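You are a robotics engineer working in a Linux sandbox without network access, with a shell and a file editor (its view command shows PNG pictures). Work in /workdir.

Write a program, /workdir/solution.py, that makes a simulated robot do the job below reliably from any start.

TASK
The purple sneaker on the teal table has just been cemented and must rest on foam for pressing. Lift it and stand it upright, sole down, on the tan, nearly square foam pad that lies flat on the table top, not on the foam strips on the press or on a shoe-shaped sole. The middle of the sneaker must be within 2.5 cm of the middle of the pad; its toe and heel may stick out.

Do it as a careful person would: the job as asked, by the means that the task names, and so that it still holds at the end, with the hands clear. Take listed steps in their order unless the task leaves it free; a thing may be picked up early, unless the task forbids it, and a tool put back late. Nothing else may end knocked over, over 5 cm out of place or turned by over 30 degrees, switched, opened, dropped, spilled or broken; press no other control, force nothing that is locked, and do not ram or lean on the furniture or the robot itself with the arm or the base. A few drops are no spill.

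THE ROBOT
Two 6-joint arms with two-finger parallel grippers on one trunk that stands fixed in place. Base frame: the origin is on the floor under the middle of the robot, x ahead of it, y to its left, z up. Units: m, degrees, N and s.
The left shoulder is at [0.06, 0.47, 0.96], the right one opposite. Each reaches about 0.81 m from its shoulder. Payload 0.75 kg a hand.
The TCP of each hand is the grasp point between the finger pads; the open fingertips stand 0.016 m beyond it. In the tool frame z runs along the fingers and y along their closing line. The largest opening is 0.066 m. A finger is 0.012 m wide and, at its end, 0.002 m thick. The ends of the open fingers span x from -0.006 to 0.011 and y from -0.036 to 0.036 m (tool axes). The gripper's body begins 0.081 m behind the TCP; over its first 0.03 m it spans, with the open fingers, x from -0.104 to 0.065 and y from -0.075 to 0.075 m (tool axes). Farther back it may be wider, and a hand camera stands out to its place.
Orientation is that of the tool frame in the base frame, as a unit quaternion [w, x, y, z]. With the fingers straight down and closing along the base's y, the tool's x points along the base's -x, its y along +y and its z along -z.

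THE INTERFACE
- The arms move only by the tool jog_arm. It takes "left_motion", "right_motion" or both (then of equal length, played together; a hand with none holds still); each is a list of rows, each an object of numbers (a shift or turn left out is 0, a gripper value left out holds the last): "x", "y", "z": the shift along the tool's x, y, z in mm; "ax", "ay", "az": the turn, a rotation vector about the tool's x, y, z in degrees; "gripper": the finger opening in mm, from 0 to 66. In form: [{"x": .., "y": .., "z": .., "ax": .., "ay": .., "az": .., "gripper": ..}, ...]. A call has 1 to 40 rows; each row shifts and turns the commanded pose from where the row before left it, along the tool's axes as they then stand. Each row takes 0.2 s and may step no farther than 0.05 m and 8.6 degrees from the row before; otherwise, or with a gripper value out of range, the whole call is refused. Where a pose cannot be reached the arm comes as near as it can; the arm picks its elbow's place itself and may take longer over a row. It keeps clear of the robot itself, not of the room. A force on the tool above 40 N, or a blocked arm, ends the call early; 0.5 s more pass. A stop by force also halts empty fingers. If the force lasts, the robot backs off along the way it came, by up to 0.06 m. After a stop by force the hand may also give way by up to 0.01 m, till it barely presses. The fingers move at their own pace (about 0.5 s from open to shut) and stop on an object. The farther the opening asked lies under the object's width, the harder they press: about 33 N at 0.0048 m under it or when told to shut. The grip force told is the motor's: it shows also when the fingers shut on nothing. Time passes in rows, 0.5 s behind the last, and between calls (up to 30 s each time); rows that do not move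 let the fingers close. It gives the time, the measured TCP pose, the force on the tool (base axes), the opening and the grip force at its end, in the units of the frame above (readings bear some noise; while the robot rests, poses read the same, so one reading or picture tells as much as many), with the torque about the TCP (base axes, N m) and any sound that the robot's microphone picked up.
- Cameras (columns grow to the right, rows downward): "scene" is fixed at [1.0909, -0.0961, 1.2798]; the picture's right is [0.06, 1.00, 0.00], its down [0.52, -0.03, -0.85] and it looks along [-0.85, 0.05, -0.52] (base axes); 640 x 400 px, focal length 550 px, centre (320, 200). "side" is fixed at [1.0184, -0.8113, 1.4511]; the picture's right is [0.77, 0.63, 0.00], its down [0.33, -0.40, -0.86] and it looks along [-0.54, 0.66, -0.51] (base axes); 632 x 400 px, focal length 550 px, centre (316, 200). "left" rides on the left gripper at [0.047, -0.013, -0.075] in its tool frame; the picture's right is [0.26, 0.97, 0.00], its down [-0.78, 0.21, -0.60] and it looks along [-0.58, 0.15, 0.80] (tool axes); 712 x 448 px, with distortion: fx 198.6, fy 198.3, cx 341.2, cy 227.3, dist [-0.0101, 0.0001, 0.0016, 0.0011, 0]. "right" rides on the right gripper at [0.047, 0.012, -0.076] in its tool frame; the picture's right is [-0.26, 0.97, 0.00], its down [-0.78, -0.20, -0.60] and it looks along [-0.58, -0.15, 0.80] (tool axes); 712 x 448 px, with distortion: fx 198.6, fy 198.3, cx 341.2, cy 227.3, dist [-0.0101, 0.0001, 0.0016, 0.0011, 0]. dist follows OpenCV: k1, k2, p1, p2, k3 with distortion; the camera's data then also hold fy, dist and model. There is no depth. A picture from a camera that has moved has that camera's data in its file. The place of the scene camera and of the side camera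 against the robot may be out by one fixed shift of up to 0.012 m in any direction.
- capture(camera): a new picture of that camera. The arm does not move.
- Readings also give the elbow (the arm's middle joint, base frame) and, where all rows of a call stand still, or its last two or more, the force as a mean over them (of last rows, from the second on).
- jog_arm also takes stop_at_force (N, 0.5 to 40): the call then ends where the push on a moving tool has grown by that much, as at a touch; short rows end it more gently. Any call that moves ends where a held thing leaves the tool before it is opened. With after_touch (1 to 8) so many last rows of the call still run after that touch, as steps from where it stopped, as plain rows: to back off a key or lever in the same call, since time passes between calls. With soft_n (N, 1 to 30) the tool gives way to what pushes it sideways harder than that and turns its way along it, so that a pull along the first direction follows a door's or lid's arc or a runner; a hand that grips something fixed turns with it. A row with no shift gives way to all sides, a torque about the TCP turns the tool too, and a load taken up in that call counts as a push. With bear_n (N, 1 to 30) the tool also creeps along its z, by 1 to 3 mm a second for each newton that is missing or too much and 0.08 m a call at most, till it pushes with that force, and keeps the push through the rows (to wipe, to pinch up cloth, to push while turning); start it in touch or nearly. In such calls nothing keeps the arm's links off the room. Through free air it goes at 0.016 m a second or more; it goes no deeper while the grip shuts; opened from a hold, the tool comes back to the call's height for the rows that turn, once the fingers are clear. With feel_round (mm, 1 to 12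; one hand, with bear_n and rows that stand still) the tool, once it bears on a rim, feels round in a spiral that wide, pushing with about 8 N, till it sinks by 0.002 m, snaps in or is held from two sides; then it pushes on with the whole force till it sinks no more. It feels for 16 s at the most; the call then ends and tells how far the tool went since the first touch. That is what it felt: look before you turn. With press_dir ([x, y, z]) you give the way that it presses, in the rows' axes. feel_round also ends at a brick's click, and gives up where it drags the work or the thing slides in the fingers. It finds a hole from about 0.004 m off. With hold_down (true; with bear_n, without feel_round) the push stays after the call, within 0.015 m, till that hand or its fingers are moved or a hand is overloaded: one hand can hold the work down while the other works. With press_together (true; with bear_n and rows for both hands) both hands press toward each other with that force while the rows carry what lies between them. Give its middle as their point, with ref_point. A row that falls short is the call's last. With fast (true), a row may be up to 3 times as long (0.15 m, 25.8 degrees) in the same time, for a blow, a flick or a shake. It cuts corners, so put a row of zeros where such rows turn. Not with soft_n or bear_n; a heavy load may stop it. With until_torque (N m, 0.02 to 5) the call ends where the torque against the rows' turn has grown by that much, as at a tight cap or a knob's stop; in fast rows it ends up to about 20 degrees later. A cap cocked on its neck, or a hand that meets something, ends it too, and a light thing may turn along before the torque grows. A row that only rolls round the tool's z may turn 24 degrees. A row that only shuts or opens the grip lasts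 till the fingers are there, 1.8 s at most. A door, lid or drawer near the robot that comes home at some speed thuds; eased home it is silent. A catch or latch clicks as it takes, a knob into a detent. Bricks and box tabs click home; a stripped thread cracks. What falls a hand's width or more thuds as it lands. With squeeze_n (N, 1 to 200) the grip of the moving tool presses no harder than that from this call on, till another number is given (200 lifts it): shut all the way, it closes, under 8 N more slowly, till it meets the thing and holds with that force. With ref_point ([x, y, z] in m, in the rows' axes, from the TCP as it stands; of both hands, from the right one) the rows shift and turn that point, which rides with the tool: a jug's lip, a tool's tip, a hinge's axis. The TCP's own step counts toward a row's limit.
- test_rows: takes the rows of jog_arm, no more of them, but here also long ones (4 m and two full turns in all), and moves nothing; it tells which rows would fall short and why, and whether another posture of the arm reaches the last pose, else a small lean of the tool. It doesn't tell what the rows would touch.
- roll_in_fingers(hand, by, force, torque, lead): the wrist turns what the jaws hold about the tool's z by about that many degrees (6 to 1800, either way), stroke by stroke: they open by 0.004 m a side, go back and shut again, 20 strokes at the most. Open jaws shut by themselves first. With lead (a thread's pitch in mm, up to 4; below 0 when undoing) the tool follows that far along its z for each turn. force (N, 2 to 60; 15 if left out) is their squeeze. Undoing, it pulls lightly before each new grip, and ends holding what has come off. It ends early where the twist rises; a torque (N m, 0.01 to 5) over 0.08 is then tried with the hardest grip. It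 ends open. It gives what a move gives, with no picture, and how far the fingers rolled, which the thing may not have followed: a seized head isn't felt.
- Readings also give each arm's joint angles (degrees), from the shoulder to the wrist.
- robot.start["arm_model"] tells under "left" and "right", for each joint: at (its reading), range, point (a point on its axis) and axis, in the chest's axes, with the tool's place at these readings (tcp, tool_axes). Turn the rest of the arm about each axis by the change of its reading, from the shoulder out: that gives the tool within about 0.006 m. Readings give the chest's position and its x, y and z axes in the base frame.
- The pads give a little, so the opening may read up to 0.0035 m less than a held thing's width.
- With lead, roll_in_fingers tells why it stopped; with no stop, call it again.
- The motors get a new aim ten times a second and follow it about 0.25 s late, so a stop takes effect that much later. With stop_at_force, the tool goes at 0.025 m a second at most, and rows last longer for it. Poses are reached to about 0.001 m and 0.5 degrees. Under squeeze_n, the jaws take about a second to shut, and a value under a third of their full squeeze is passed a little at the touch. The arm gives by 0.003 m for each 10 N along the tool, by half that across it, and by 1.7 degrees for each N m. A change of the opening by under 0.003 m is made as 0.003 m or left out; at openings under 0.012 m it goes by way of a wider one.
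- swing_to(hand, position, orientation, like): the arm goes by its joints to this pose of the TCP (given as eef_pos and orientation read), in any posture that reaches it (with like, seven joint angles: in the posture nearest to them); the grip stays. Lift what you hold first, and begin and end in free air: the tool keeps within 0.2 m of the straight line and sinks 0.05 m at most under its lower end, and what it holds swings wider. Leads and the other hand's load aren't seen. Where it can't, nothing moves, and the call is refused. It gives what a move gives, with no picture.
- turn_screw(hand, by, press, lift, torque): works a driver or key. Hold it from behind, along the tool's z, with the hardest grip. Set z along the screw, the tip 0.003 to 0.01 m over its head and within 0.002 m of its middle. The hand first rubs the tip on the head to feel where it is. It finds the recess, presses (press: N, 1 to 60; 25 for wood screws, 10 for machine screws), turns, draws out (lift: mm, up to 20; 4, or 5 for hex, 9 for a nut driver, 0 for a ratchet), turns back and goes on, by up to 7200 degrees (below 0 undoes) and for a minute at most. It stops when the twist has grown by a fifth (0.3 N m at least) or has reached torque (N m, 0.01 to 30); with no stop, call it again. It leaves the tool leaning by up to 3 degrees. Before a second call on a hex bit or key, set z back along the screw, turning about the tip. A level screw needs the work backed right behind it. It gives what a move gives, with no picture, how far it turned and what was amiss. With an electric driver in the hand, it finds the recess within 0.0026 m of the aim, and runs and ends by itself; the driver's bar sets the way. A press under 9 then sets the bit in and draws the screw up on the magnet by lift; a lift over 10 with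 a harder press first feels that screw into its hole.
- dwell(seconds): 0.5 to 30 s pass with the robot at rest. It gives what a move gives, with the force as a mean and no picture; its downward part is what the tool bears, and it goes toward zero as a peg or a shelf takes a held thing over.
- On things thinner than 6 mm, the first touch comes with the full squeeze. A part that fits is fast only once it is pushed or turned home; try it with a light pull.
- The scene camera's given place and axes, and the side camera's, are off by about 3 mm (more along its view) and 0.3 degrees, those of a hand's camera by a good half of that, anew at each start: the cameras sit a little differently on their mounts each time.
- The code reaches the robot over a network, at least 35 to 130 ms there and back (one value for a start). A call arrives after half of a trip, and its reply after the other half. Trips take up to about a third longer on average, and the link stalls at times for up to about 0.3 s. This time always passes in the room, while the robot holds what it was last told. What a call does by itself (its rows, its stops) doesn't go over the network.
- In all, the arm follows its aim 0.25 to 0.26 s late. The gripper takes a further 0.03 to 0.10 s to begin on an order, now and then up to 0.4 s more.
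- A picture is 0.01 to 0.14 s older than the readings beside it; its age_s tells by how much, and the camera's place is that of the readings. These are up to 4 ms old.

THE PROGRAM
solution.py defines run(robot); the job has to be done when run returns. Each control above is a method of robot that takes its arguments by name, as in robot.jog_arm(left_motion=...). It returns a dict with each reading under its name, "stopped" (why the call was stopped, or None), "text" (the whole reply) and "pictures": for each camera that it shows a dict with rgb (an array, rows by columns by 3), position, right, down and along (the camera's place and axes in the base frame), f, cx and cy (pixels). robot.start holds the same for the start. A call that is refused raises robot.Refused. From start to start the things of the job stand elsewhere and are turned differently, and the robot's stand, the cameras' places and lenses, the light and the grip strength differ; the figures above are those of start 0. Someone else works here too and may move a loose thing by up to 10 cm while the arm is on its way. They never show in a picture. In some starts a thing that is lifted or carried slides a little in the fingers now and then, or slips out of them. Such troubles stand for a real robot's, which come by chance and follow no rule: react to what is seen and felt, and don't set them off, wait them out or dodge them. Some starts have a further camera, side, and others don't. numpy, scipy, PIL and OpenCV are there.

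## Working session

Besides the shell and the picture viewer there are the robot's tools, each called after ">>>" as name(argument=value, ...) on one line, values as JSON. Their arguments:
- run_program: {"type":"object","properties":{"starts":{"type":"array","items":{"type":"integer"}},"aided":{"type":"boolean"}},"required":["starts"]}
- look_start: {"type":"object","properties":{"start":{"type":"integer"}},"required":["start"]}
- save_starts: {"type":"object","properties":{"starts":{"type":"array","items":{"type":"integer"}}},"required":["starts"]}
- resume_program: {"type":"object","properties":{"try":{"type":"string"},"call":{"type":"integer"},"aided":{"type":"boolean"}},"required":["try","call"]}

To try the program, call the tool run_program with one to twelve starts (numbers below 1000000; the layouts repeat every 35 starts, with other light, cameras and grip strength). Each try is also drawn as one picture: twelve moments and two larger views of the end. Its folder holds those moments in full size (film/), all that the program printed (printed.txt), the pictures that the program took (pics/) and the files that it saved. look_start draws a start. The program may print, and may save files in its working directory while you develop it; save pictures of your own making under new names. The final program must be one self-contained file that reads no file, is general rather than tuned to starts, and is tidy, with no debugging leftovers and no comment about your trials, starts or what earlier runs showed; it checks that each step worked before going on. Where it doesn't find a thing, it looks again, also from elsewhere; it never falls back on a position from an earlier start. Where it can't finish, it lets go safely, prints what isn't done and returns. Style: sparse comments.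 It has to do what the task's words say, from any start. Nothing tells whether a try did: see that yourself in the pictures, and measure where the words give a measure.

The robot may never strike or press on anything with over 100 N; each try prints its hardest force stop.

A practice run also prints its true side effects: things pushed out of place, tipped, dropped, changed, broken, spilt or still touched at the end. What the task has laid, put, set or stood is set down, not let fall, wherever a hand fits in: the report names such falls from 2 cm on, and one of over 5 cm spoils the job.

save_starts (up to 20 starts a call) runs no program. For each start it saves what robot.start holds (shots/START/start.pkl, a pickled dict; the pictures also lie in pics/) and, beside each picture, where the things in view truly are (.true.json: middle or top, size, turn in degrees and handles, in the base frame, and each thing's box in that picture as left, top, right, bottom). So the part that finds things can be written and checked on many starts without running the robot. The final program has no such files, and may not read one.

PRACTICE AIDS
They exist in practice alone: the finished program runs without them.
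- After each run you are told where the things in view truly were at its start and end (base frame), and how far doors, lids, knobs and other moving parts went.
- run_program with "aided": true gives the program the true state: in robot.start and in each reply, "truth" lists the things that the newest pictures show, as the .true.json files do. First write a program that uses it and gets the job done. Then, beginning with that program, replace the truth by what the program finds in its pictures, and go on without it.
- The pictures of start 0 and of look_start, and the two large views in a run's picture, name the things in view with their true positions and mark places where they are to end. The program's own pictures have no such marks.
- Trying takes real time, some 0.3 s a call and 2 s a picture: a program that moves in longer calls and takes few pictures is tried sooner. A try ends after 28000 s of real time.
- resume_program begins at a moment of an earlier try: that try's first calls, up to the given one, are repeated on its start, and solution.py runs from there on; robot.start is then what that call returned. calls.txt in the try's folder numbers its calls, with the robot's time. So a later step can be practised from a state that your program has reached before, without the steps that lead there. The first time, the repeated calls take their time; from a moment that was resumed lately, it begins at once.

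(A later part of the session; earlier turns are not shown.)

>>> run_program(starts=[0,35,2,6,17,31], aided=true)

```text
start 0: the program ran to its end; ended at 751 s after 407 calls; force stops 0; side effects: purple shoe on the floor; picture: runs/018_start0/film.png
truly, at the start (base frame, m): freshly cemented purple sneaker middle [0.52, -0.165, 0.759], turned 135.0 degrees; foam pad middle [0.307, 0.114, 0.716], turned 86.0 degrees; sponge middle [0.583, 0.265, 0.726]; black rubber sole middle [0.483, 0.427, 0.714], turned -45.0 degrees; index card middle [0.713, 0.147, 0.711], turned -45.0 degrees; hammer middle [0.675, 0.053, 0.724], turned -47.0 degrees
truly, at the end (base frame, m): freshly cemented purple sneaker middle [0.357, -0.401, 0.049], turned 92.0 degrees; foam pad middle [0.307, 0.114, 0.716], turned 86.0 degrees; sponge middle [0.583, 0.265, 0.726]; rear press screw middle [0.764, 0.572, 1.076], turned to -0.0 degrees (shut 0.0, open 2520.0); black rubber sole middle [0.483, 0.427, 0.714], turned -45.0 degrees; rear press beam middle [0.815, 0.521, 1.148], turned to 122.0 degrees (shut 0.0, open 122.0); brown soleless shoe middle [0.552, 0.51, 0.75], turned -44.0 degrees; tin lid middle [0.269, 0.552, 0.76], turned -55.0 degrees
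truly, parts that move: rear press screw turns from 0 (shut) to 2520 (open) degrees: -0 at the start, -0 to -0 on the way, -0 at the end; rear press beam turns from 0 (shut) to 122 (open) degrees: 122 at the start, 122 to 122 on the way, 122 at the end; small spray bottle trigger turns from 0 (shut) to 20 (open) degrees: -0 at the start, -0 to -0 on the way, -0 at the end
PLAN right wall 0.028 turned True lean 20 -> [303.2 113.7] yaw 125 final True cost 1.0
Trying again: the held sneaker wasn't seen
Trying again: sneaker and pad weren't both found
Trying again: sneaker and pad weren't both found
Trying again: sneaker and pad weren't both found
Trying again: sneaker and pad weren't both found
Trying again: sneaker and pad weren't both found
Trying again: sneaker and pad weren't both found
Trying again: sneaker and pad weren't both found
Trying again: sneaker and pad weren't both found
Trying again: sneaker and pad weren't both found
Trying again: sneaker and pad weren't both found
Trying again: sneaker and pad weren't both found
Trying again: sneaker and pad weren't both found
Trying again: sneaker and pad weren't both found
Trying again: sneaker and pad weren't both found
Trying again: sneaker and pad weren't both found
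Not done: the sneaker doesn't stand on the middle of the pad; sneaker and pad weren't both found

start 35: the program ran to its end; ended at 747 s after 408 calls; force stops 0; side effects: purple shoe tipped; purple shoe on the floor; picture: runs/018_start35/film.png
truly, at the start (base frame, m): freshly cemented purple sneaker middle [0.52, -0.165, 0.759], turned 135.0 degrees; foam pad middle [0.307, 0.114, 0.716], turned 86.0 degrees; sponge middle [0.583, 0.265, 0.726]; black rubber sole middle [0.483, 0.427, 0.714], turned -45.0 degrees; index card middle [0.713, 0.147, 0.711], turned -45.0 degrees
truly, at the end (base frame, m): freshly cemented purple sneaker middle [0.126, -0.375, 0.044], turned 71.0 degrees; foam pad middle [0.307, 0.114, 0.716], turned 86.0 degrees; sponge middle [0.583, 0.265, 0.726]; rear press screw middle [0.764, 0.572, 1.076], turned to -0.0 degrees (shut 0.0, open 2520.0); black rubber sole middle [0.483, 0.427, 0.714], turned -45.0 degrees; rear press beam middle [0.815, 0.521, 1.148], turned to 122.0 degrees (shut 0.0, open 122.0); brown soleless shoe middle [0.552, 0.51, 0.75], turned -44.0 degrees; tin lid middle [0.269, 0.552, 0.76], turned -55.0 degrees
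truly, parts that move: small spray bottle trigger turns from 0 (shut) to 20 (open) degrees: -0 at the start, -0 to -0 on the way, -0 at the end; rear press screw turns from 0 (shut) to 2520 (open) degrees: -0 at the start, -0 to -0 on the way, -0 at the end; rear press beam turns from 0 (shut) to 122 (open) degrees: 122 at the start, 122 to 122 on the way, 122 at the end
PLAN right wall 0.028 turned True lean 11 -> [500. -80.] yaw 105 final False cost 0.2
Trying again: the held sneaker wasn't seen
Trying again: sneaker and pad weren't both found
Trying again: sneaker and pad weren't both found
Trying again: sneaker and pad weren't both found
Trying again: sneaker and pad weren't both found
Trying again: sneaker and pad weren't both found
Trying again: sneaker and pad weren't both found
Trying again: sneaker and pad weren't both found
Trying again: sneaker and pad weren't both found
Trying again: sneaker and pad weren't both found
Trying again: sneaker and pad weren't both found
Trying again: sneaker and pad weren't both found
Trying again: sneaker and pad weren't both found
Trying again: sneaker and pad weren't both found
Trying again: sneaker and pad weren't both found
Trying again: sneaker and pad weren't both found
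Not done: the sneaker doesn't stand on the middle of the pad; sneaker and pad weren't both found

start 2: the program ran to its end; ended at 289 s after 243 calls; force stops 1, the hardest at 40 N; side effects: none; picture: runs/018_start2/film.png
truly, at the start (base frame, m): freshly cemented purple sneaker middle [0.4, -0.02, 0.759], turned 90.0 degrees; foam pad middle [0.346, 0.279, 0.716], turned -174.0 degrees; tin lid middle [0.58, 0.45, 0.76], turned -100.0 degrees; nail brush middle [0.515, 0.555, 0.727], turned 170.0 degrees; cement tin middle [0.58, 0.45, 0.736], turned -100.0 degrees; glue brush middle [0.54, 0.677, 0.802], turned 91.0 degrees; brush pot middle [0.54, 0.65, 0.755], turned 90.0 degrees; sanding block middle [0.625, 0.555, 0.723], turned 90.0 degrees; sponge middle [0.6, 0.025, 0.726]; black rubber sole middle [0.644, 0.21, 0.714], turned -90.0 degrees; brown rubber sole middle [0.731, 0.52, 0.714], turned -90.0 degrees; hammer middle [0.515, -0.19, 0.724], turned -92.0 degrees; index card middle [0.608, -0.15, 0.711], turned -90.0 degrees
truly, at the end (base frame, m): freshly cemented purple sneaker middle [0.347, 0.278, 0.771], turned 85.0 degrees; foam pad middle [0.346, 0.279, 0.716], turned -174.0 degrees; small spray bottle trigger middle [0.525, -0.521, 0.89], turned to -0.0 degrees (shut 0.0, open 20.0); hammer middle [0.515, -0.19, 0.724], turned -92.0 degrees; ink pad middle [0.54, -0.405, 0.718], turned -90.0 degrees; tin lid middle [0.58, 0.45, 0.76], turned -100.0 degrees; rubber stamp middle [0.605, -0.285, 0.749], turned -180.0 degrees; cement tin middle [0.58, 0.45, 0.736], turned -100.0 degrees; small spray bottle middle [0.535, -0.55, 0.822], turned -70.0 degrees
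truly, parts that move: small spray bottle trigger turns from 0 (shut) to 20 (open) degrees: -0 at the start, -0 to -0 on the way, -0 at the end
PLAN left wall 0.028 turned True lean 4 -> [346.8 281.9] yaw 90 final True cost 2.6
Trying again: the left hand didn't get to its place
PLAN right wall 0.028 turned False lean 11 -> [320.  20.] yaw 80 final False cost 0.0
PLAN right wall 0.028 turned False lean 11 -> [300.  20.] yaw 84 final False cost 0.0
Trying again: the sneaker has slid in the fingers
PLAN right wall -0.033 turned False lean 11 -> [300.  20.] yaw 82 final False cost 0.4
PLAN right wall -0.033 turned False lean 11 -> [300.  20.] yaw 83 final False cost 0.0
PLAN left wall -0.033 turned True lean 4 -> [345.9 280.2] yaw 83 final True cost 1.6
PLAN left wall -0.033 turned True lean 4 -> [347.2 280. ] yaw 85 final True cost 0.0
Done: the sneaker stands on the pad, 4 mm from its middle.

start 6: the program ran to its end; ended at 201 s after 176 calls; force stops 0; side effects: none; picture: runs/018_start6/film.png
truly, at the start (base frame, m): freshly cemented purple sneaker middle [0.38, -0.211, 0.759], turned 90.0 degrees; foam pad middle [0.423, 0.216, 0.716], turned 109.0 degrees; tin lid middle [0.58, 0.4, 0.76], turned -100.0 degrees; hammer middle [0.515, -0.24, 0.724], turned -92.0 degrees; sponge middle [0.6, -0.025, 0.726]; cement tin middle [0.58, 0.4, 0.736], turned -100.0 degrees; black rubber sole middle [0.644, 0.16, 0.714], turned -90.0 degrees; index card middle [0.608, -0.2, 0.711], turned -90.0 degrees; rubber stamp middle [0.605, -0.335, 0.749], turned -180.0 degrees; nail brush middle [0.515, 0.505, 0.727], turned 170.0 degrees
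truly, at the end (base frame, m): freshly cemented purple sneaker middle [0.426, 0.213, 0.771], turned 98.0 degrees; foam pad middle [0.424, 0.216, 0.716], turned 109.0 degrees; hammer middle [0.515, -0.24, 0.724], turned -92.0 degrees; small spray bottle trigger middle [0.525, -0.571, 0.89], turned to -0.0 degrees (shut 0.0, open 20.0); tin lid middle [0.58, 0.4, 0.76], turned -100.0 degrees; rubber stamp middle [0.605, -0.335, 0.749], turned -180.0 degrees; ink pad middle [0.54, -0.455, 0.718], turned -90.0 degrees; cement tin middle [0.58, 0.4, 0.736], turned -100.0 degrees; nail brush middle [0.515, 0.505, 0.727], turned 170.0 degrees; index card middle [0.608, -0.2, 0.711], turned -90.0 degrees
truly, parts that move: small spray bottle trigger turns from 0 (shut) to 20 (open) degrees: -0 at the start, -0 to -0 on the way, -0 at the end
PLAN right wall 0.028 turned False lean 11 -> [300.  40.] yaw 105 final False cost 0.0
PLAN right wall 0.028 turned False lean 11 -> [300.  -0.] yaw 90 final False cost 0.0
PLAN right wall 0.028 turned False lean 11 -> [300.  20.] yaw 95 final False cost 0.0
Trying again: the sneaker has slid in the fingers
PLAN right wall -0.033 turned False lean 11 -> [300.  -0.] yaw 93 final False cost 0.4
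PLAN right wall -0.033 turned False lean 11 -> [300.  -0.] yaw 94 final False cost 0.0
PLAN left wall 0.028 turned True lean 4 -> [426.3 221.9] yaw 95 final True cost 2.3
PLAN left wall 0.028 turned True lean 4 -> [427.2 221.7] yaw 99 final True cost 0.0
Done: the sneaker stands on the pad, 5 mm from its middle.

start 17: the program ran to its end; ended at 83 s after 74 calls; force stops 0; side effects: none; picture: runs/018_start17/film.png
truly, at the start (base frame, m): freshly cemented purple sneaker middle [0.37, -0.249, 0.759], turned 90.0 degrees; foam pad middle [0.375, 0.091, 0.716], turned 159.0 degrees; hammer middle [0.515, -0.24, 0.724], turned -92.0 degrees; rubber stamp middle [0.605, -0.335, 0.749], turned -180.0 degrees; ink pad middle [0.54, -0.455, 0.718], turned -90.0 degrees; small spray bottle trigger middle [0.525, -0.571, 0.89], turned to -0.0 degrees (shut 0.0, open 20.0); index card middle [0.608, -0.2, 0.711], turned -90.0 degrees; sponge middle [0.6, -0.025, 0.726]; small spray bottle middle [0.535, -0.6, 0.822], turned -70.0 degrees; plastic cup middle [0.685, -0.485, 0.77], turned 90.0 degrees; black rubber sole middle [0.644, 0.16, 0.714], turned -90.0 degrees; lid middle [0.665, -0.63, 0.776], turned 90.0 degrees
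truly, at the end (base frame, m): freshly cemented purple sneaker middle [0.374, 0.09, 0.771], turned 75.0 degrees; foam pad middle [0.375, 0.091, 0.716], turned 159.0 degrees; hammer middle [0.515, -0.24, 0.724], turned -92.0 degrees; small spray bottle trigger middle [0.525, -0.571, 0.89], turned to -0.0 degrees (shut 0.0, open 20.0); tin lid middle [0.58, 0.4, 0.76], turned -100.0 degrees; rubber stamp middle [0.605, -0.335, 0.749], turned -180.0 degrees; cement tin middle [0.58, 0.4, 0.736], turned -100.0 degrees; ink pad middle [0.54, -0.455, 0.718], turned -90.0 degrees; nail brush middle [0.515, 0.505, 0.727], turned 170.0 degrees; index card middle [0.608, -0.2, 0.711], turned -90.0 degrees
truly, parts that move: small spray bottle trigger turns from 0 (shut) to 20 (open) degrees: -0 at the start, -0 to -0 on the way, -0 at the end
PLAN right wall 0.028 turned False lean 11 -> [370.7  90.1] yaw 80 final True cost 0.0
PLAN right wall 0.028 turned False lean 11 -> [372.8  87. ] yaw 74 final True cost 0.0
Done: the sneaker stands on the pad, 0 mm from its middle.

start 31: the program ran to its end; ended at 170 s after 153 calls; force stops 0; side effects: none; picture: runs/018_start31/film.png
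truly, at the start (base frame, m): freshly cemented purple sneaker middle [0.397, -0.227, 0.759], turned 90.0 degrees; foam pad middle [0.327, 0.301, 0.716], turned 94.0 degrees; hammer middle [0.515, -0.14, 0.724], turned -92.0 degrees; sponge middle [0.6, 0.075, 0.726]; black rubber sole middle [0.644, 0.26, 0.714], turned -90.0 degrees; index card middle [0.608, -0.1, 0.711], turned -90.0 degrees; rubber stamp middle [0.605, -0.235, 0.749], turned -180.0 degrees; ink pad middle [0.54, -0.355, 0.718], turned -90.0 degrees; tin lid middle [0.58, 0.5, 0.76], turned -100.0 degrees; small spray bottle trigger middle [0.525, -0.471, 0.89], turned to -0.0 degrees (shut 0.0, open 20.0); cement tin middle [0.58, 0.5, 0.736], turned -100.0 degrees
truly, at the end (base frame, m): freshly cemented purple sneaker middle [0.324, 0.296, 0.771], turned 102.0 degrees; foam pad middle [0.327, 0.301, 0.716], turned 94.0 degrees; small spray bottle trigger middle [0.525, -0.471, 0.89], turned to -0.0 degrees (shut 0.0, open 20.0); hammer middle [0.517, -0.139, 0.724], turned -91.0 degrees; ink pad middle [0.54, -0.355, 0.718], turned -90.0 degrees; small spray bottle middle [0.535, -0.5, 0.822], turned -70.0 degrees; rubber stamp middle [0.605, -0.235, 0.749], turned -180.0 degrees; tin lid middle [0.58, 0.5, 0.76], turned -100.0 degrees
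truly, parts that move: small spray bottle trigger turns from 0 (shut) to 20 (open) degrees: -0 at the start, -0 to -0 on the way, -0 at the end
PLAN right wall 0.028 turned False lean 11 -> [320.  60.] yaw 90 final False cost 0.0
PLAN right wall 0.028 turned False lean 11 -> [320.  60.] yaw 94 final False cost 0.0
PLAN left wall 0.028 turned True lean 4 -> [329.6 304.1] yaw 95 final True cost 0.8
PLAN left wall 0.028 turned True lean 4 -> [329.4 302.6] yaw 100 final True cost 0.0
Trying again: the sneaker has slid in the fingers
PLAN left wall -0.033 turned True lean 4 -> [329.1 302.3] yaw 100 final True cost 1.2
PLAN left wall -0.033 turned True lean 4 -> [329.1 302.1] yaw 102 final True cost 0.0
Done: the sneaker stands on the pad, 6 mm from its middle.
```

```bash
cd /workdir; ls; ls runs | tail -20; cat runs/018_start0/debug.txt | head -80; cat runs/018_start0/printed.txt | head -40
```

```text
dev
pics
runs
shots
solution.py
src
src_bak1
start0
015_start61
015_start62
016_start35
016_start38
016_start42
016_start49
016_start52
016_start63
016_start64
016_start65
016_start66
016_start67
016_start68
016_start69
018_start0
018_start17
018_start2
018_start31
018_start35
018_start6
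  t3.5 left rows 14   F [13.6, -6.7, 5.0] w 0.066 f 0.1  
     swing to [ 330.  270. 1040.] err [-0.5  1.5  2.5] 0.9deg
  t6.6 right rows 12   F [13.3, 7.8, 4.1] w 0.066 f 0.1  
     swing to [ 330. -270. 1040.] err [-1.3 -0.6  2.5] 0.4deg
     fuse pad True {'scene': 0.66, 'right': 0.78, 'left': 0.62, 'side': 0.78} u 6 [1.5 1.  2.7 2.7] RESET
     fuse sneaker True {'scene': 0.41, 'right': 0.61, 'side': 0.63} u 2 [1.1 2.6 4.9] RESET
LOOK [True, True] | pad [303.2 113.7 708.6] yaw 86.6 tilt 0.5 ERR [-3.8 -0.2 -1.4] 0.6 truetilt 0 | sneaker [ 517.3 -165.8  708.1] yaw 135.3 tilt 0.2 ERR [-2.8 -0.9 -1.9] 0.3 truetilt 0
PLAN right wall 0.028 turned True lean 20 -> [303.2 113.7] yaw 125 final True cost 1.0
  t14.4 left rows 11   F [-14.7, 0.0, -5.4] w 0.066 f 0.0  
     swing to [ 420.  414. 1018.] err [-0.8 -0.  -1.7] 0.5deg
  t18.4 right rows 17   F [-18.4, -2.8, -0.1] w 0.066 f 0.0  
     swing to [ 528. -284.  892.] err [ 3.5  1.4 -0.8] 0.5deg
     fuse pad True {'scene': 0.66, 'left': 0.89, 'side': 0.67} u 4 [1.3 2.5 1.8] 
     fuse sneaker True {'scene': 0.42, 'right': 0.52, 'left': 0.44, 'side': 0.58} u 3 [1.2 2.4 3.8 4.4] 
LOOK [True, True] | pad [302.5 115.9 707.7] yaw 86.7 tilt 0.2 ERR [-4.6  1.9 -2.3] 0.7 truetilt 0 | sneaker [ 517.4 -164.7  707.9] yaw 135.2 tilt 0.3 ERR [-2.7 -0.  -2.1] 0.2 truetilt 0
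  t22.4 right rows 6   F [2.6, -0.7, 4.9] w 0.066 f 0.1  
     slide to [ 526. -248.  826.] err [-3.3 -2.5 -3.3] 1.0deg
     fuse pad True {'scene': 0.64, 'left': 0.86, 'side': 0.75} u 1 [1.2 1.7 2.7] 
     fuse sneaker True {'scene': 0.41, 'right': 0.41, 'left': 0.45, 'side': 0.52} u 1 [1.1 2.2 4.6 3.9] 
LOOK [True, True] | pad [301.9 116.1 707.2] yaw 86.7 tilt 0.3 ERR [-5.1  2.1 -2.8] 0.7 truetilt 0 | sneaker [ 517.4 -164.9  707.5] yaw 135.3 tilt 0.4 ERR [-2.6 -0.2 -2.5] 0.3 truetilt 0
  t25.8 right rows 1  grip 51 F [4.2, 0.1, 3.9] w 0.051 f 0.0  
  t26.7 right rows 1   F [-14.9, -4.6, 4.8] w 0.051 f 0.1  
     slide to [ 522. -245.  815.] err [ 1.2 -0.3  1.9] 0.2deg
  t29.9 right rows 5 {'stop_at_force': 15}  F [-14.1, -5.7, 6.9] w 0.051 f 0.0  
     slide to [ 525. -213.  759.] err [2.4 1.4 0.5] 0.5deg
  t31.4 right rows 1  grip 0 F [-12.8, -4.5, 3.9] w 0.0037 f 32.4  
     fuse pad True {'scene': 0.68, 'left': 0.89, 'side': 0.76} u 1 [1.4 1.8 2.6] 
     fuse sneaker True {'scene': 0.43, 'side': 0.57} u 2 [0.9 2.5] 
     fuse sneaker True {'scene': 0.43, 'left': 0.26, 'side': 0.59} u 1 [0.9 2.4 2.5] 
LOOK held [True, True] | pad [301.8 116.2 707. ] yaw 86.6 tilt 0.3 ERR [-5.2  2.2 -3. ] 0.6 truetilt 0 | sneaker [ 522.5 -148.5  724.1] yaw 140.9 tilt 22.9 ERR [-4.2 -0.3 -3.7] -0.1 truetilt 24
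HELD 3 right grip [-42.8  28.   50.5] toe down -2.1 roll -22.8 sag 7 low 1 w 0.0037 32.4 TRUE tilt 24 rise 14
  t33.8 right rows 3   F [18.5, 6.0, -12.1] w 0.0037 f 32.8  
     slide to [ 529. -210.  789.] err [-5.2 -1.8 -7.7] 1.5deg
  t36.2 right rows 9   F [5.5, 2.8, -11.8] w 0.0037 f 33.2  
     slide to [ 475. -265.  787.] err [-0.2 -0.6  0.6] 0.5deg
  t40.4 left rows 18   F [-15.2, 16.0, -7.5] w 0.066 f 0.1  
     swing to [ 420.   87. 1017.] err [ 3.1 -1.  -2.9] 0.8deg
  t41.3 right rows 1   F [-1.1, 1.3, -11.6] w 0.0037 f 33.0  
     slide to [ 476. -265.  802.] err [-0.5 -1.  -0.4] 0.5deg
     fuse pad True {'scene': 0.64, 'left': 0.7, 'side': 0.76} u 3 [1.4 1.4 2.2] 
LOOK held [True, False] | pad [303.2 116.2 706.9] yaw 86.6 tilt 0.3 ERR [-3.8  2.3 -3.1] 0.6 truetilt 0 | sneaker [ 458.3 -214.5  754.2] yaw 139.6 tilt 4.6 ERR [-3.7 -0.9 -2.9] -0.4 truetilt 4
HELD 4 right grip [-42.8  28.   50.5] toe down -4.6 roll 0.2 sag 7 low 37 w 0.0037 33.0 TRUE tilt 4 rise 47
  t45.9 left rows 15   F [-10.2, 7.7, -3.1] w 0.066 f 0.1  
     swing to [ 489.   82. 1083.] err [-11.1   9.1  -7.4] 1.3deg
     fuse pad True {'scene': 0.68, 'left': 0.68, 'side': 0.76} u 1 [1.2 1.2 2.1] 
LOOK held [True, False] | pad [303.1 116.2 706.2] yaw 86.5 tilt 0.3 ERR [-3.9  2.2 -3.8] 0.5 truetilt 0 | sneaker [ 460.  -215.   754.9] yaw 139.7 tilt 4.5 ERR [-2.  -1.4 -2.2] -0.3 truetilt 4
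HELD 5 right grip [-42.8  28.   50.5] toe down -4.5 roll 0.2 sag 7 low 38 w 0.0037 33.1 TRUE tilt 4 rise 47
  t51.9 left rows 20   F [15.6, -14.3, 7.1] w 0.066 f 0.0  
     swing to [ 377.  149. 1075.] err [ 0.7 -0.5 -0.8] 0.8deg
     fuse pad True {'scene': 0.66, 'left': 0.79, 'side': 0.76} u 0 [1.2 2.1 1.8] 
LOOK held [True, False] | pad [303.  116.  706.1] yaw 86.6 tilt 0.3 ERR [-4.   2.1 -3.9] 0.6 truetilt 0 | sneaker [ 459.9 -215.2  754.3] yaw 139.7 tilt 4.5 ERR [-2.  -1.6 -2.8] -0.3 truetilt 4
HELD 6 right grip [-42.8  28.   50.5] toe down -4.5 roll 0.2 sag 7 low 38 w 0.0037 32.8 TRUE tilt 4 rise 47
Trying again: the held sneaker wasn't seen
SET DOWN grip [-42.8  28.   50.5]
  t53.8 right rows 1   F [3.7, 0.9, 2.2] w 0.0037 f 33.0  
     slide to [ 477. -266.  793.] err [-1.5  0.2  1.3] 0.7deg
  t56.1 right rows 3 {'stop_at_force': 15}  F [8.8, 3.0, -4.2] w 0.0037 f 32.9 stopped in row 3 (right hand): the force on the tool changed by as much as was asked; the commanded pose now lies on the row's line, as far along as the tool got 
     slide to [ 474. -264.  754.] err [-1.2 -0.3  4.7] 0.6deg
     fuse pad True {'scene': 0.61, 'left': 0.79, 'side': 0.76} u 0 [1.1 1.5 1.6] 
LOOK held [True, False] | pad [303.1 116.  706.1] yaw 86.6 tilt 0.4 ERR [-4.   2.1 -3.9] 0.6 truetilt 0 | sneaker [ 455.1 -212.8  711.7] yaw 139.6 tilt 5.0 ERR [-2.5 -1.3 -3.5] 0.6 truetilt 3
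HELD 7 right grip [-42.8  28.   50.5] toe down -5.0 roll 0.3 sag 7 low -6 w 0.0037 32.9 TRUE tilt 3 rise 5
  t58.1 right rows 1  grip 40 F [12.7, 2.7, -2.7] w 0.0396 f 0.1  
  t60.9 right rows 11   F [-2.7, 0.2, -7.2] w 0.0398 f 0.0  ['heard: thud']
     slide to [ 517. -293.  896.] err [ 1.  -0.8  4.8] 0.3deg
  t61.9 right rows 1  grip 66 F [18.4, 5.8, -3.3] w 0.0657 f 0.1  
  t64.5 left rows 10   F [13.4, -8.2, 5.2] w 0.066 f 0.1  
     swing to [ 330.  270. 1040.] err [ 0.3 -0.1 -3. ] 0.8deg
  t69.4 right rows 21   F [14.5, 4.8, 4.7] w 0.0657 f 0.1  
     swing to [ 330. -270. 1040.] err [-3.6  1.3  1.7] 0.9deg
     fuse pad True {'scene': 0.64, 'right': 0.79, 'left': 0.65, 'side': 0.76} u 1 [1.4 1.3 1.5 1.4] 
LOOK [True, False] | pad [303.1 115.4 706.5] yaw 86.7 tilt 0.4 ERR [-3.9  1.5 -3.5] 0.7 truetilt 0 | sneaker [ 455.1 -212.8  706.6] yaw 139.6 tilt 0.0 ERR [ 98.1 188.2 706.6] 47.6 truetilt 0
  t74.6 right rows 12   F [-14.8, -9.6, -9.1] w 0.0657 f 0.0  
     swing to [ 420. -180. 1080.] err [ 0.6 -1.1 -0.3] 0.6deg
  t77.7 left rows 12   F [-17.4, 10.0, -10.9] w 0.066 f 0.1  
     swing to [ 420.  180. 1080.] err [ 0.5 -3.5 -3.5] 1.2deg
     fuse pad True {'scene': 0.65, 'right': 0.95, 'left': 0.78, 'side': 0.78} u 5 [1.5 1.5 1.6 2.5] RESET
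LOOK [True, False] | pad [302.8 116.9 707. ] yaw 86.5 tilt 0.4 ERR [-4.2  3.  -3. ] 0.5 truetilt 0
  t87.3 left rows 18   F [12.7, 1.7, 4.1] w 0.066 f 0.0  
     swing to [ 300.  450. 1040.] err [-4.3  1.  -0.2] 1.1deg
  t91.3 right rows 17   F [13.6, -1.3, 4.0] w 0.0657 f 0.1  
PLAN right wall 0.028 turned True lean 20 -> [303.2 113.7] yaw 125 final True cost 1.0
Trying again: the held sneaker wasn't seen
Trying again: sneaker and pad weren't both found
Trying again: sneaker and pad weren't both found
Trying again: sneaker and pad weren't both found
Trying again: sneaker and pad weren't both found
Trying again: sneaker and pad weren't both found
Trying again: sneaker and pad weren't both found
Trying again: sneaker and pad weren't both found
Trying again: sneaker and pad weren't both found
Trying again: sneaker and pad weren't both found
Trying again: sneaker and pad weren't both found
Trying again: sneaker and pad weren't both found
Trying again: sneaker and pad weren't both found
Trying again: sneaker and pad weren't both found
Trying again: sneaker and pad weren't both found
Trying again: sneaker and pad weren't both found
Not done: the sneaker doesn't stand on the middle of the pad; sneaker and pad weren't both found
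```

```bash
cd /workdir; wc -l src/*.py; cat src/a_geometry.py src/b_shapes.py
```

```text
   91 src/a_geometry.py
   89 src/b_shapes.py
  151 src/c_view.py
   44 src/d_arm.py
  176 src/e_world.py
   94 src/f_plan.py
  309 src/g_job.py
  954 total
"""Stand the purple sneaker, sole down, on the middle of the tan foam pad.

The outlines of sneaker and pad are fitted in all cameras; the same fits calibrate the arms
and the cameras. A hand pinches the collar's side wall and carries the sneaker low over the
table. Where no single arm spans the way, the sneaker is set down once and changes hands.
"""
from itertools import product

import cv2
import numpy as np
from numpy.linalg import inv as inverse
from scipy.interpolate import PchipInterpolator
from scipy.ndimage import map_coordinates, maximum_filter
from scipy.spatial.transform import Rotation

HANDS = ("left", "right")
UP = np.array([0.0, 0.0, 1.0])
FINGERS_DOWN = np.diag([-1.0, 1.0, -1.0])


# ---------------------------------------------------------------- geometry

def rot(degrees):
    return cv2.Rodrigues(np.radians(np.asarray(degrees, float)))[0]


def turn_of(matrix):
    return Rotation.from_matrix(matrix[:3, :3]).as_rotvec(degrees=True)


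def frame(place=(0, 0, 0), axes=np.eye(3)):
    pose = np.eye(4)
    pose[:3, :3], pose[:3, 3] = axes, place
    return pose


def flat(x, y, z, yaw):
    """Level poses; the arguments may be arrays."""
    x, y, z, angle = np.broadcast_arrays(x, y, z, np.radians(yaw))
    cos, sin, zero = np.cos(angle), np.sin(angle), np.zeros(x.shape)
    entries = [cos, -sin, zero, x, sin, cos, zero, y, zero, zero, zero + 1, z, zero, zero, zero, zero + 1]
    return np.stack(entries, axis=-1).reshape(x.shape + (4, 4))


def carried(pose, points):
    return points @ pose[:3, :3].T + pose[:3, 3]


def raised(pose, height):
    return frame(UP * height) @ pose


def backed(tool, distance):
    return tool @ frame(-UP * distance)


def apart(a, b):
    """Distance and angle between two poses."""
    step = inverse(a) @ b
    return np.array([np.linalg.norm(step[:3, 3]), np.linalg.norm(turn_of(step))])


def eased(steps):
    count = max(1, int(np.ceil(np.pi / 2 * steps)))
    return (1 - np.cos(np.linspace(0, np.pi, count + 1)[1:])) / 2


def between(a, b, share):
    return frame(a[:3, 3] + share * (b[:3, 3] - a[:3, 3]),
                 rot(share * turn_of(b @ inverse(a))) @ a[:3, :3])


def yaw_of(pose):
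    return np.degrees(np.arctan2(pose[1, 0], pose[0, 0]))


def tilt_of(pose):
    return np.degrees(np.arccos(np.clip(pose[2, 2], -1, 1)))


def wrap(degrees):
    return (degrees + 180) % 360 - 180


def gap(a, b):
    return np.linalg.norm(a[:2, 3] - b[:2, 3])


def ramp(value, zero, one):
    return np.clip((value - zero) / (one - zero), 0, 1)


# ---------------------------------------------------------------- shapes

# Cross-sections of the sneaker from heel to toe, in mm from the middle of its footprint: x at
# the sole and at the top, z of sole and top, middle and half width of the sole, middle of the
# top, and the upper's half width at 50, 85 and 100 % of its height.
SECTIONS = np.array([
@SECTIONS@
])
SOLE_HEIGHT = 22
COLLAR_WALLS = (0.028, -0.033)
PAD_OUTLINE = np.array([@PAD@]) / 1000
PAD_HEIGHT = 0.012
CELL = 0.01
GRID = np.dstack(np.meshgrid(np.arange(0.1, 0.9, CELL), np.arange(-0.75, 0.75, CELL), indexing="ij"))
YAWS = np.arange(0, 360, 10)


def sneaker_rings(sections):
    count = len(sections)
    rows = PchipInterpolator(np.arange(count), sections)(np.linspace(0, count - 1, 3 * count - 2))
    x0, x1, z0, z1, mid0, half0, mid1, half1, half2, half3 = rows.T[:, :, None]
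    rise = np.array([0, 0, 0, 0.25, 0.5, 0.68, 0.85, 1, 1])
    half = np.hstack([half0 / 3, half0, half0, (half0 + half1) / 2, half1, (half1 + half2) / 2,
                      half2, half3, half3 / 3])
    z = z0 + SOLE_HEIGHT * (np.arange(9) > 1) + rise * (z1 - z0 - SOLE_HEIGHT)
    x, mid = x0 + rise * (x1 - x0), mid0 + rise * (mid1 - mid0)
    return np.hstack([np.dstack([x, mid + half, z]), np.dstack([x, mid - half, z])[:, ::-1]]) / 1000


def pad_rings(outline):
    edges = zip(outline, np.roll(outline, -1, axis=0))
    ring = np.vstack([np.linspace(a, b, int(np.linalg.norm(b - a) / 0.01) + 1, endpoint=False)
                      for a, b in edges])
    return np.array([np.c_[ring, np.full(len(ring), z)] for z in (0, PAD_HEIGHT)])


def stencil(outline, yaw, grow=0):
    mask = np.zeros((35, 35), np.uint8)
    cells = outline @ rot(UP * yaw)[:2, :2].T / CELL + 17
    cv2.fillPoly(mask, [np.round(cells[:, ::-1] * 16).astype(np.int32)], 1, shift=4)
    if grow:
        mask = cv2.dilate(mask, None, iterations=grow) - mask
    else:
        mask = cv2.erode(mask, cv2.getStructuringElement(cv2.MORPH_CROSS, (3, 3)))
    return np.float32(mask) / mask.sum(dtype=np.float32)


class Shape:
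    """A closed surface lofted through convex rings."""

    def __init__(self, name, rings, levels=()):
        self.name, self.rings = name, rings
        ends = [np.broadcast_to(ring.mean(0), (1,) + ring.shape) for ring in (rings[0], rings[-1])]
        grid = np.vstack([ends[0], rings, ends[1]])
        self.points = grid.reshape(-1, 3)
        index = np.arange(len(self.points)).reshape(grid.shape[:2])
        beside = np.roll(index, -1, axis=1)
        a, b, c, d = (self.points[k.ravel()] for k in (index[:-1], beside[:-1], beside[1:], index[1:]))
        self.centres, self.normals = (a + b + c + d) / 4, np.cross(c - a, d - b)
        self.normals *= np.sign(np.sum(self.normals * (self.centres - self.points.mean(0))))
        # Each edge: its two ends and its two faces.
        around = np.dstack([index[1:-1], beside[1:-1], index[:-2], index[1:-1]])
        along = np.dstack([beside[:-1], beside[1:], index[:-1], beside[:-1]])
        self.edges = np.vstack([around.reshape(-1, 4), along.reshape(-1, 4)])
        self.footprint = self.slice(0)
        self.stencils = {z: [stencil(self.slice(z), yaw) for yaw in YAWS] for z in levels}
        self.halos = [stencil(self.footprint, yaw, 2) for yaw in YAWS]

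    def paint(self, mask, pixels):
        pixels = np.round(np.clip(pixels, -4000, 4000) * 16 - 8).astype(np.int32)
        for pair in zip(pixels[:-1], pixels[1:]):
            cv2.fillConvexPoly(mask, cv2.convexHull(np.vstack(pair)), 1, shift=4)
        return mask

    def slice(self, height):
        """The outline of what stands at least this high, seen from above."""
        rings = [ring[ring[:, 2] >= height, :2] for ring in self.rings]
        if len(rings) == 2:
            return rings[1]
        rings = [ring[np.argsort(ring[:, 1])] for ring in rings if len(ring)]
        return np.array([ring[0] for ring in rings] + [ring[-1] for ring in rings[::-1]])


SNEAKER = Shape("sneaker", sneaker_rings(SECTIONS), (0.015, 0.045, 0.07))
PAD = Shape("pad", pad_rings(PAD_OUTLINE), (PAD_HEIGHT,))
# The sneaker is soft: while a wall is pinched, it narrows towards that wall.
PINCHED = {wall > 0: Shape("sneaker", SNEAKER.rings * [1, 0.88, 1] + [0, 0.12 * wall, 0]) for wall in COLLAR_WALLS}
```

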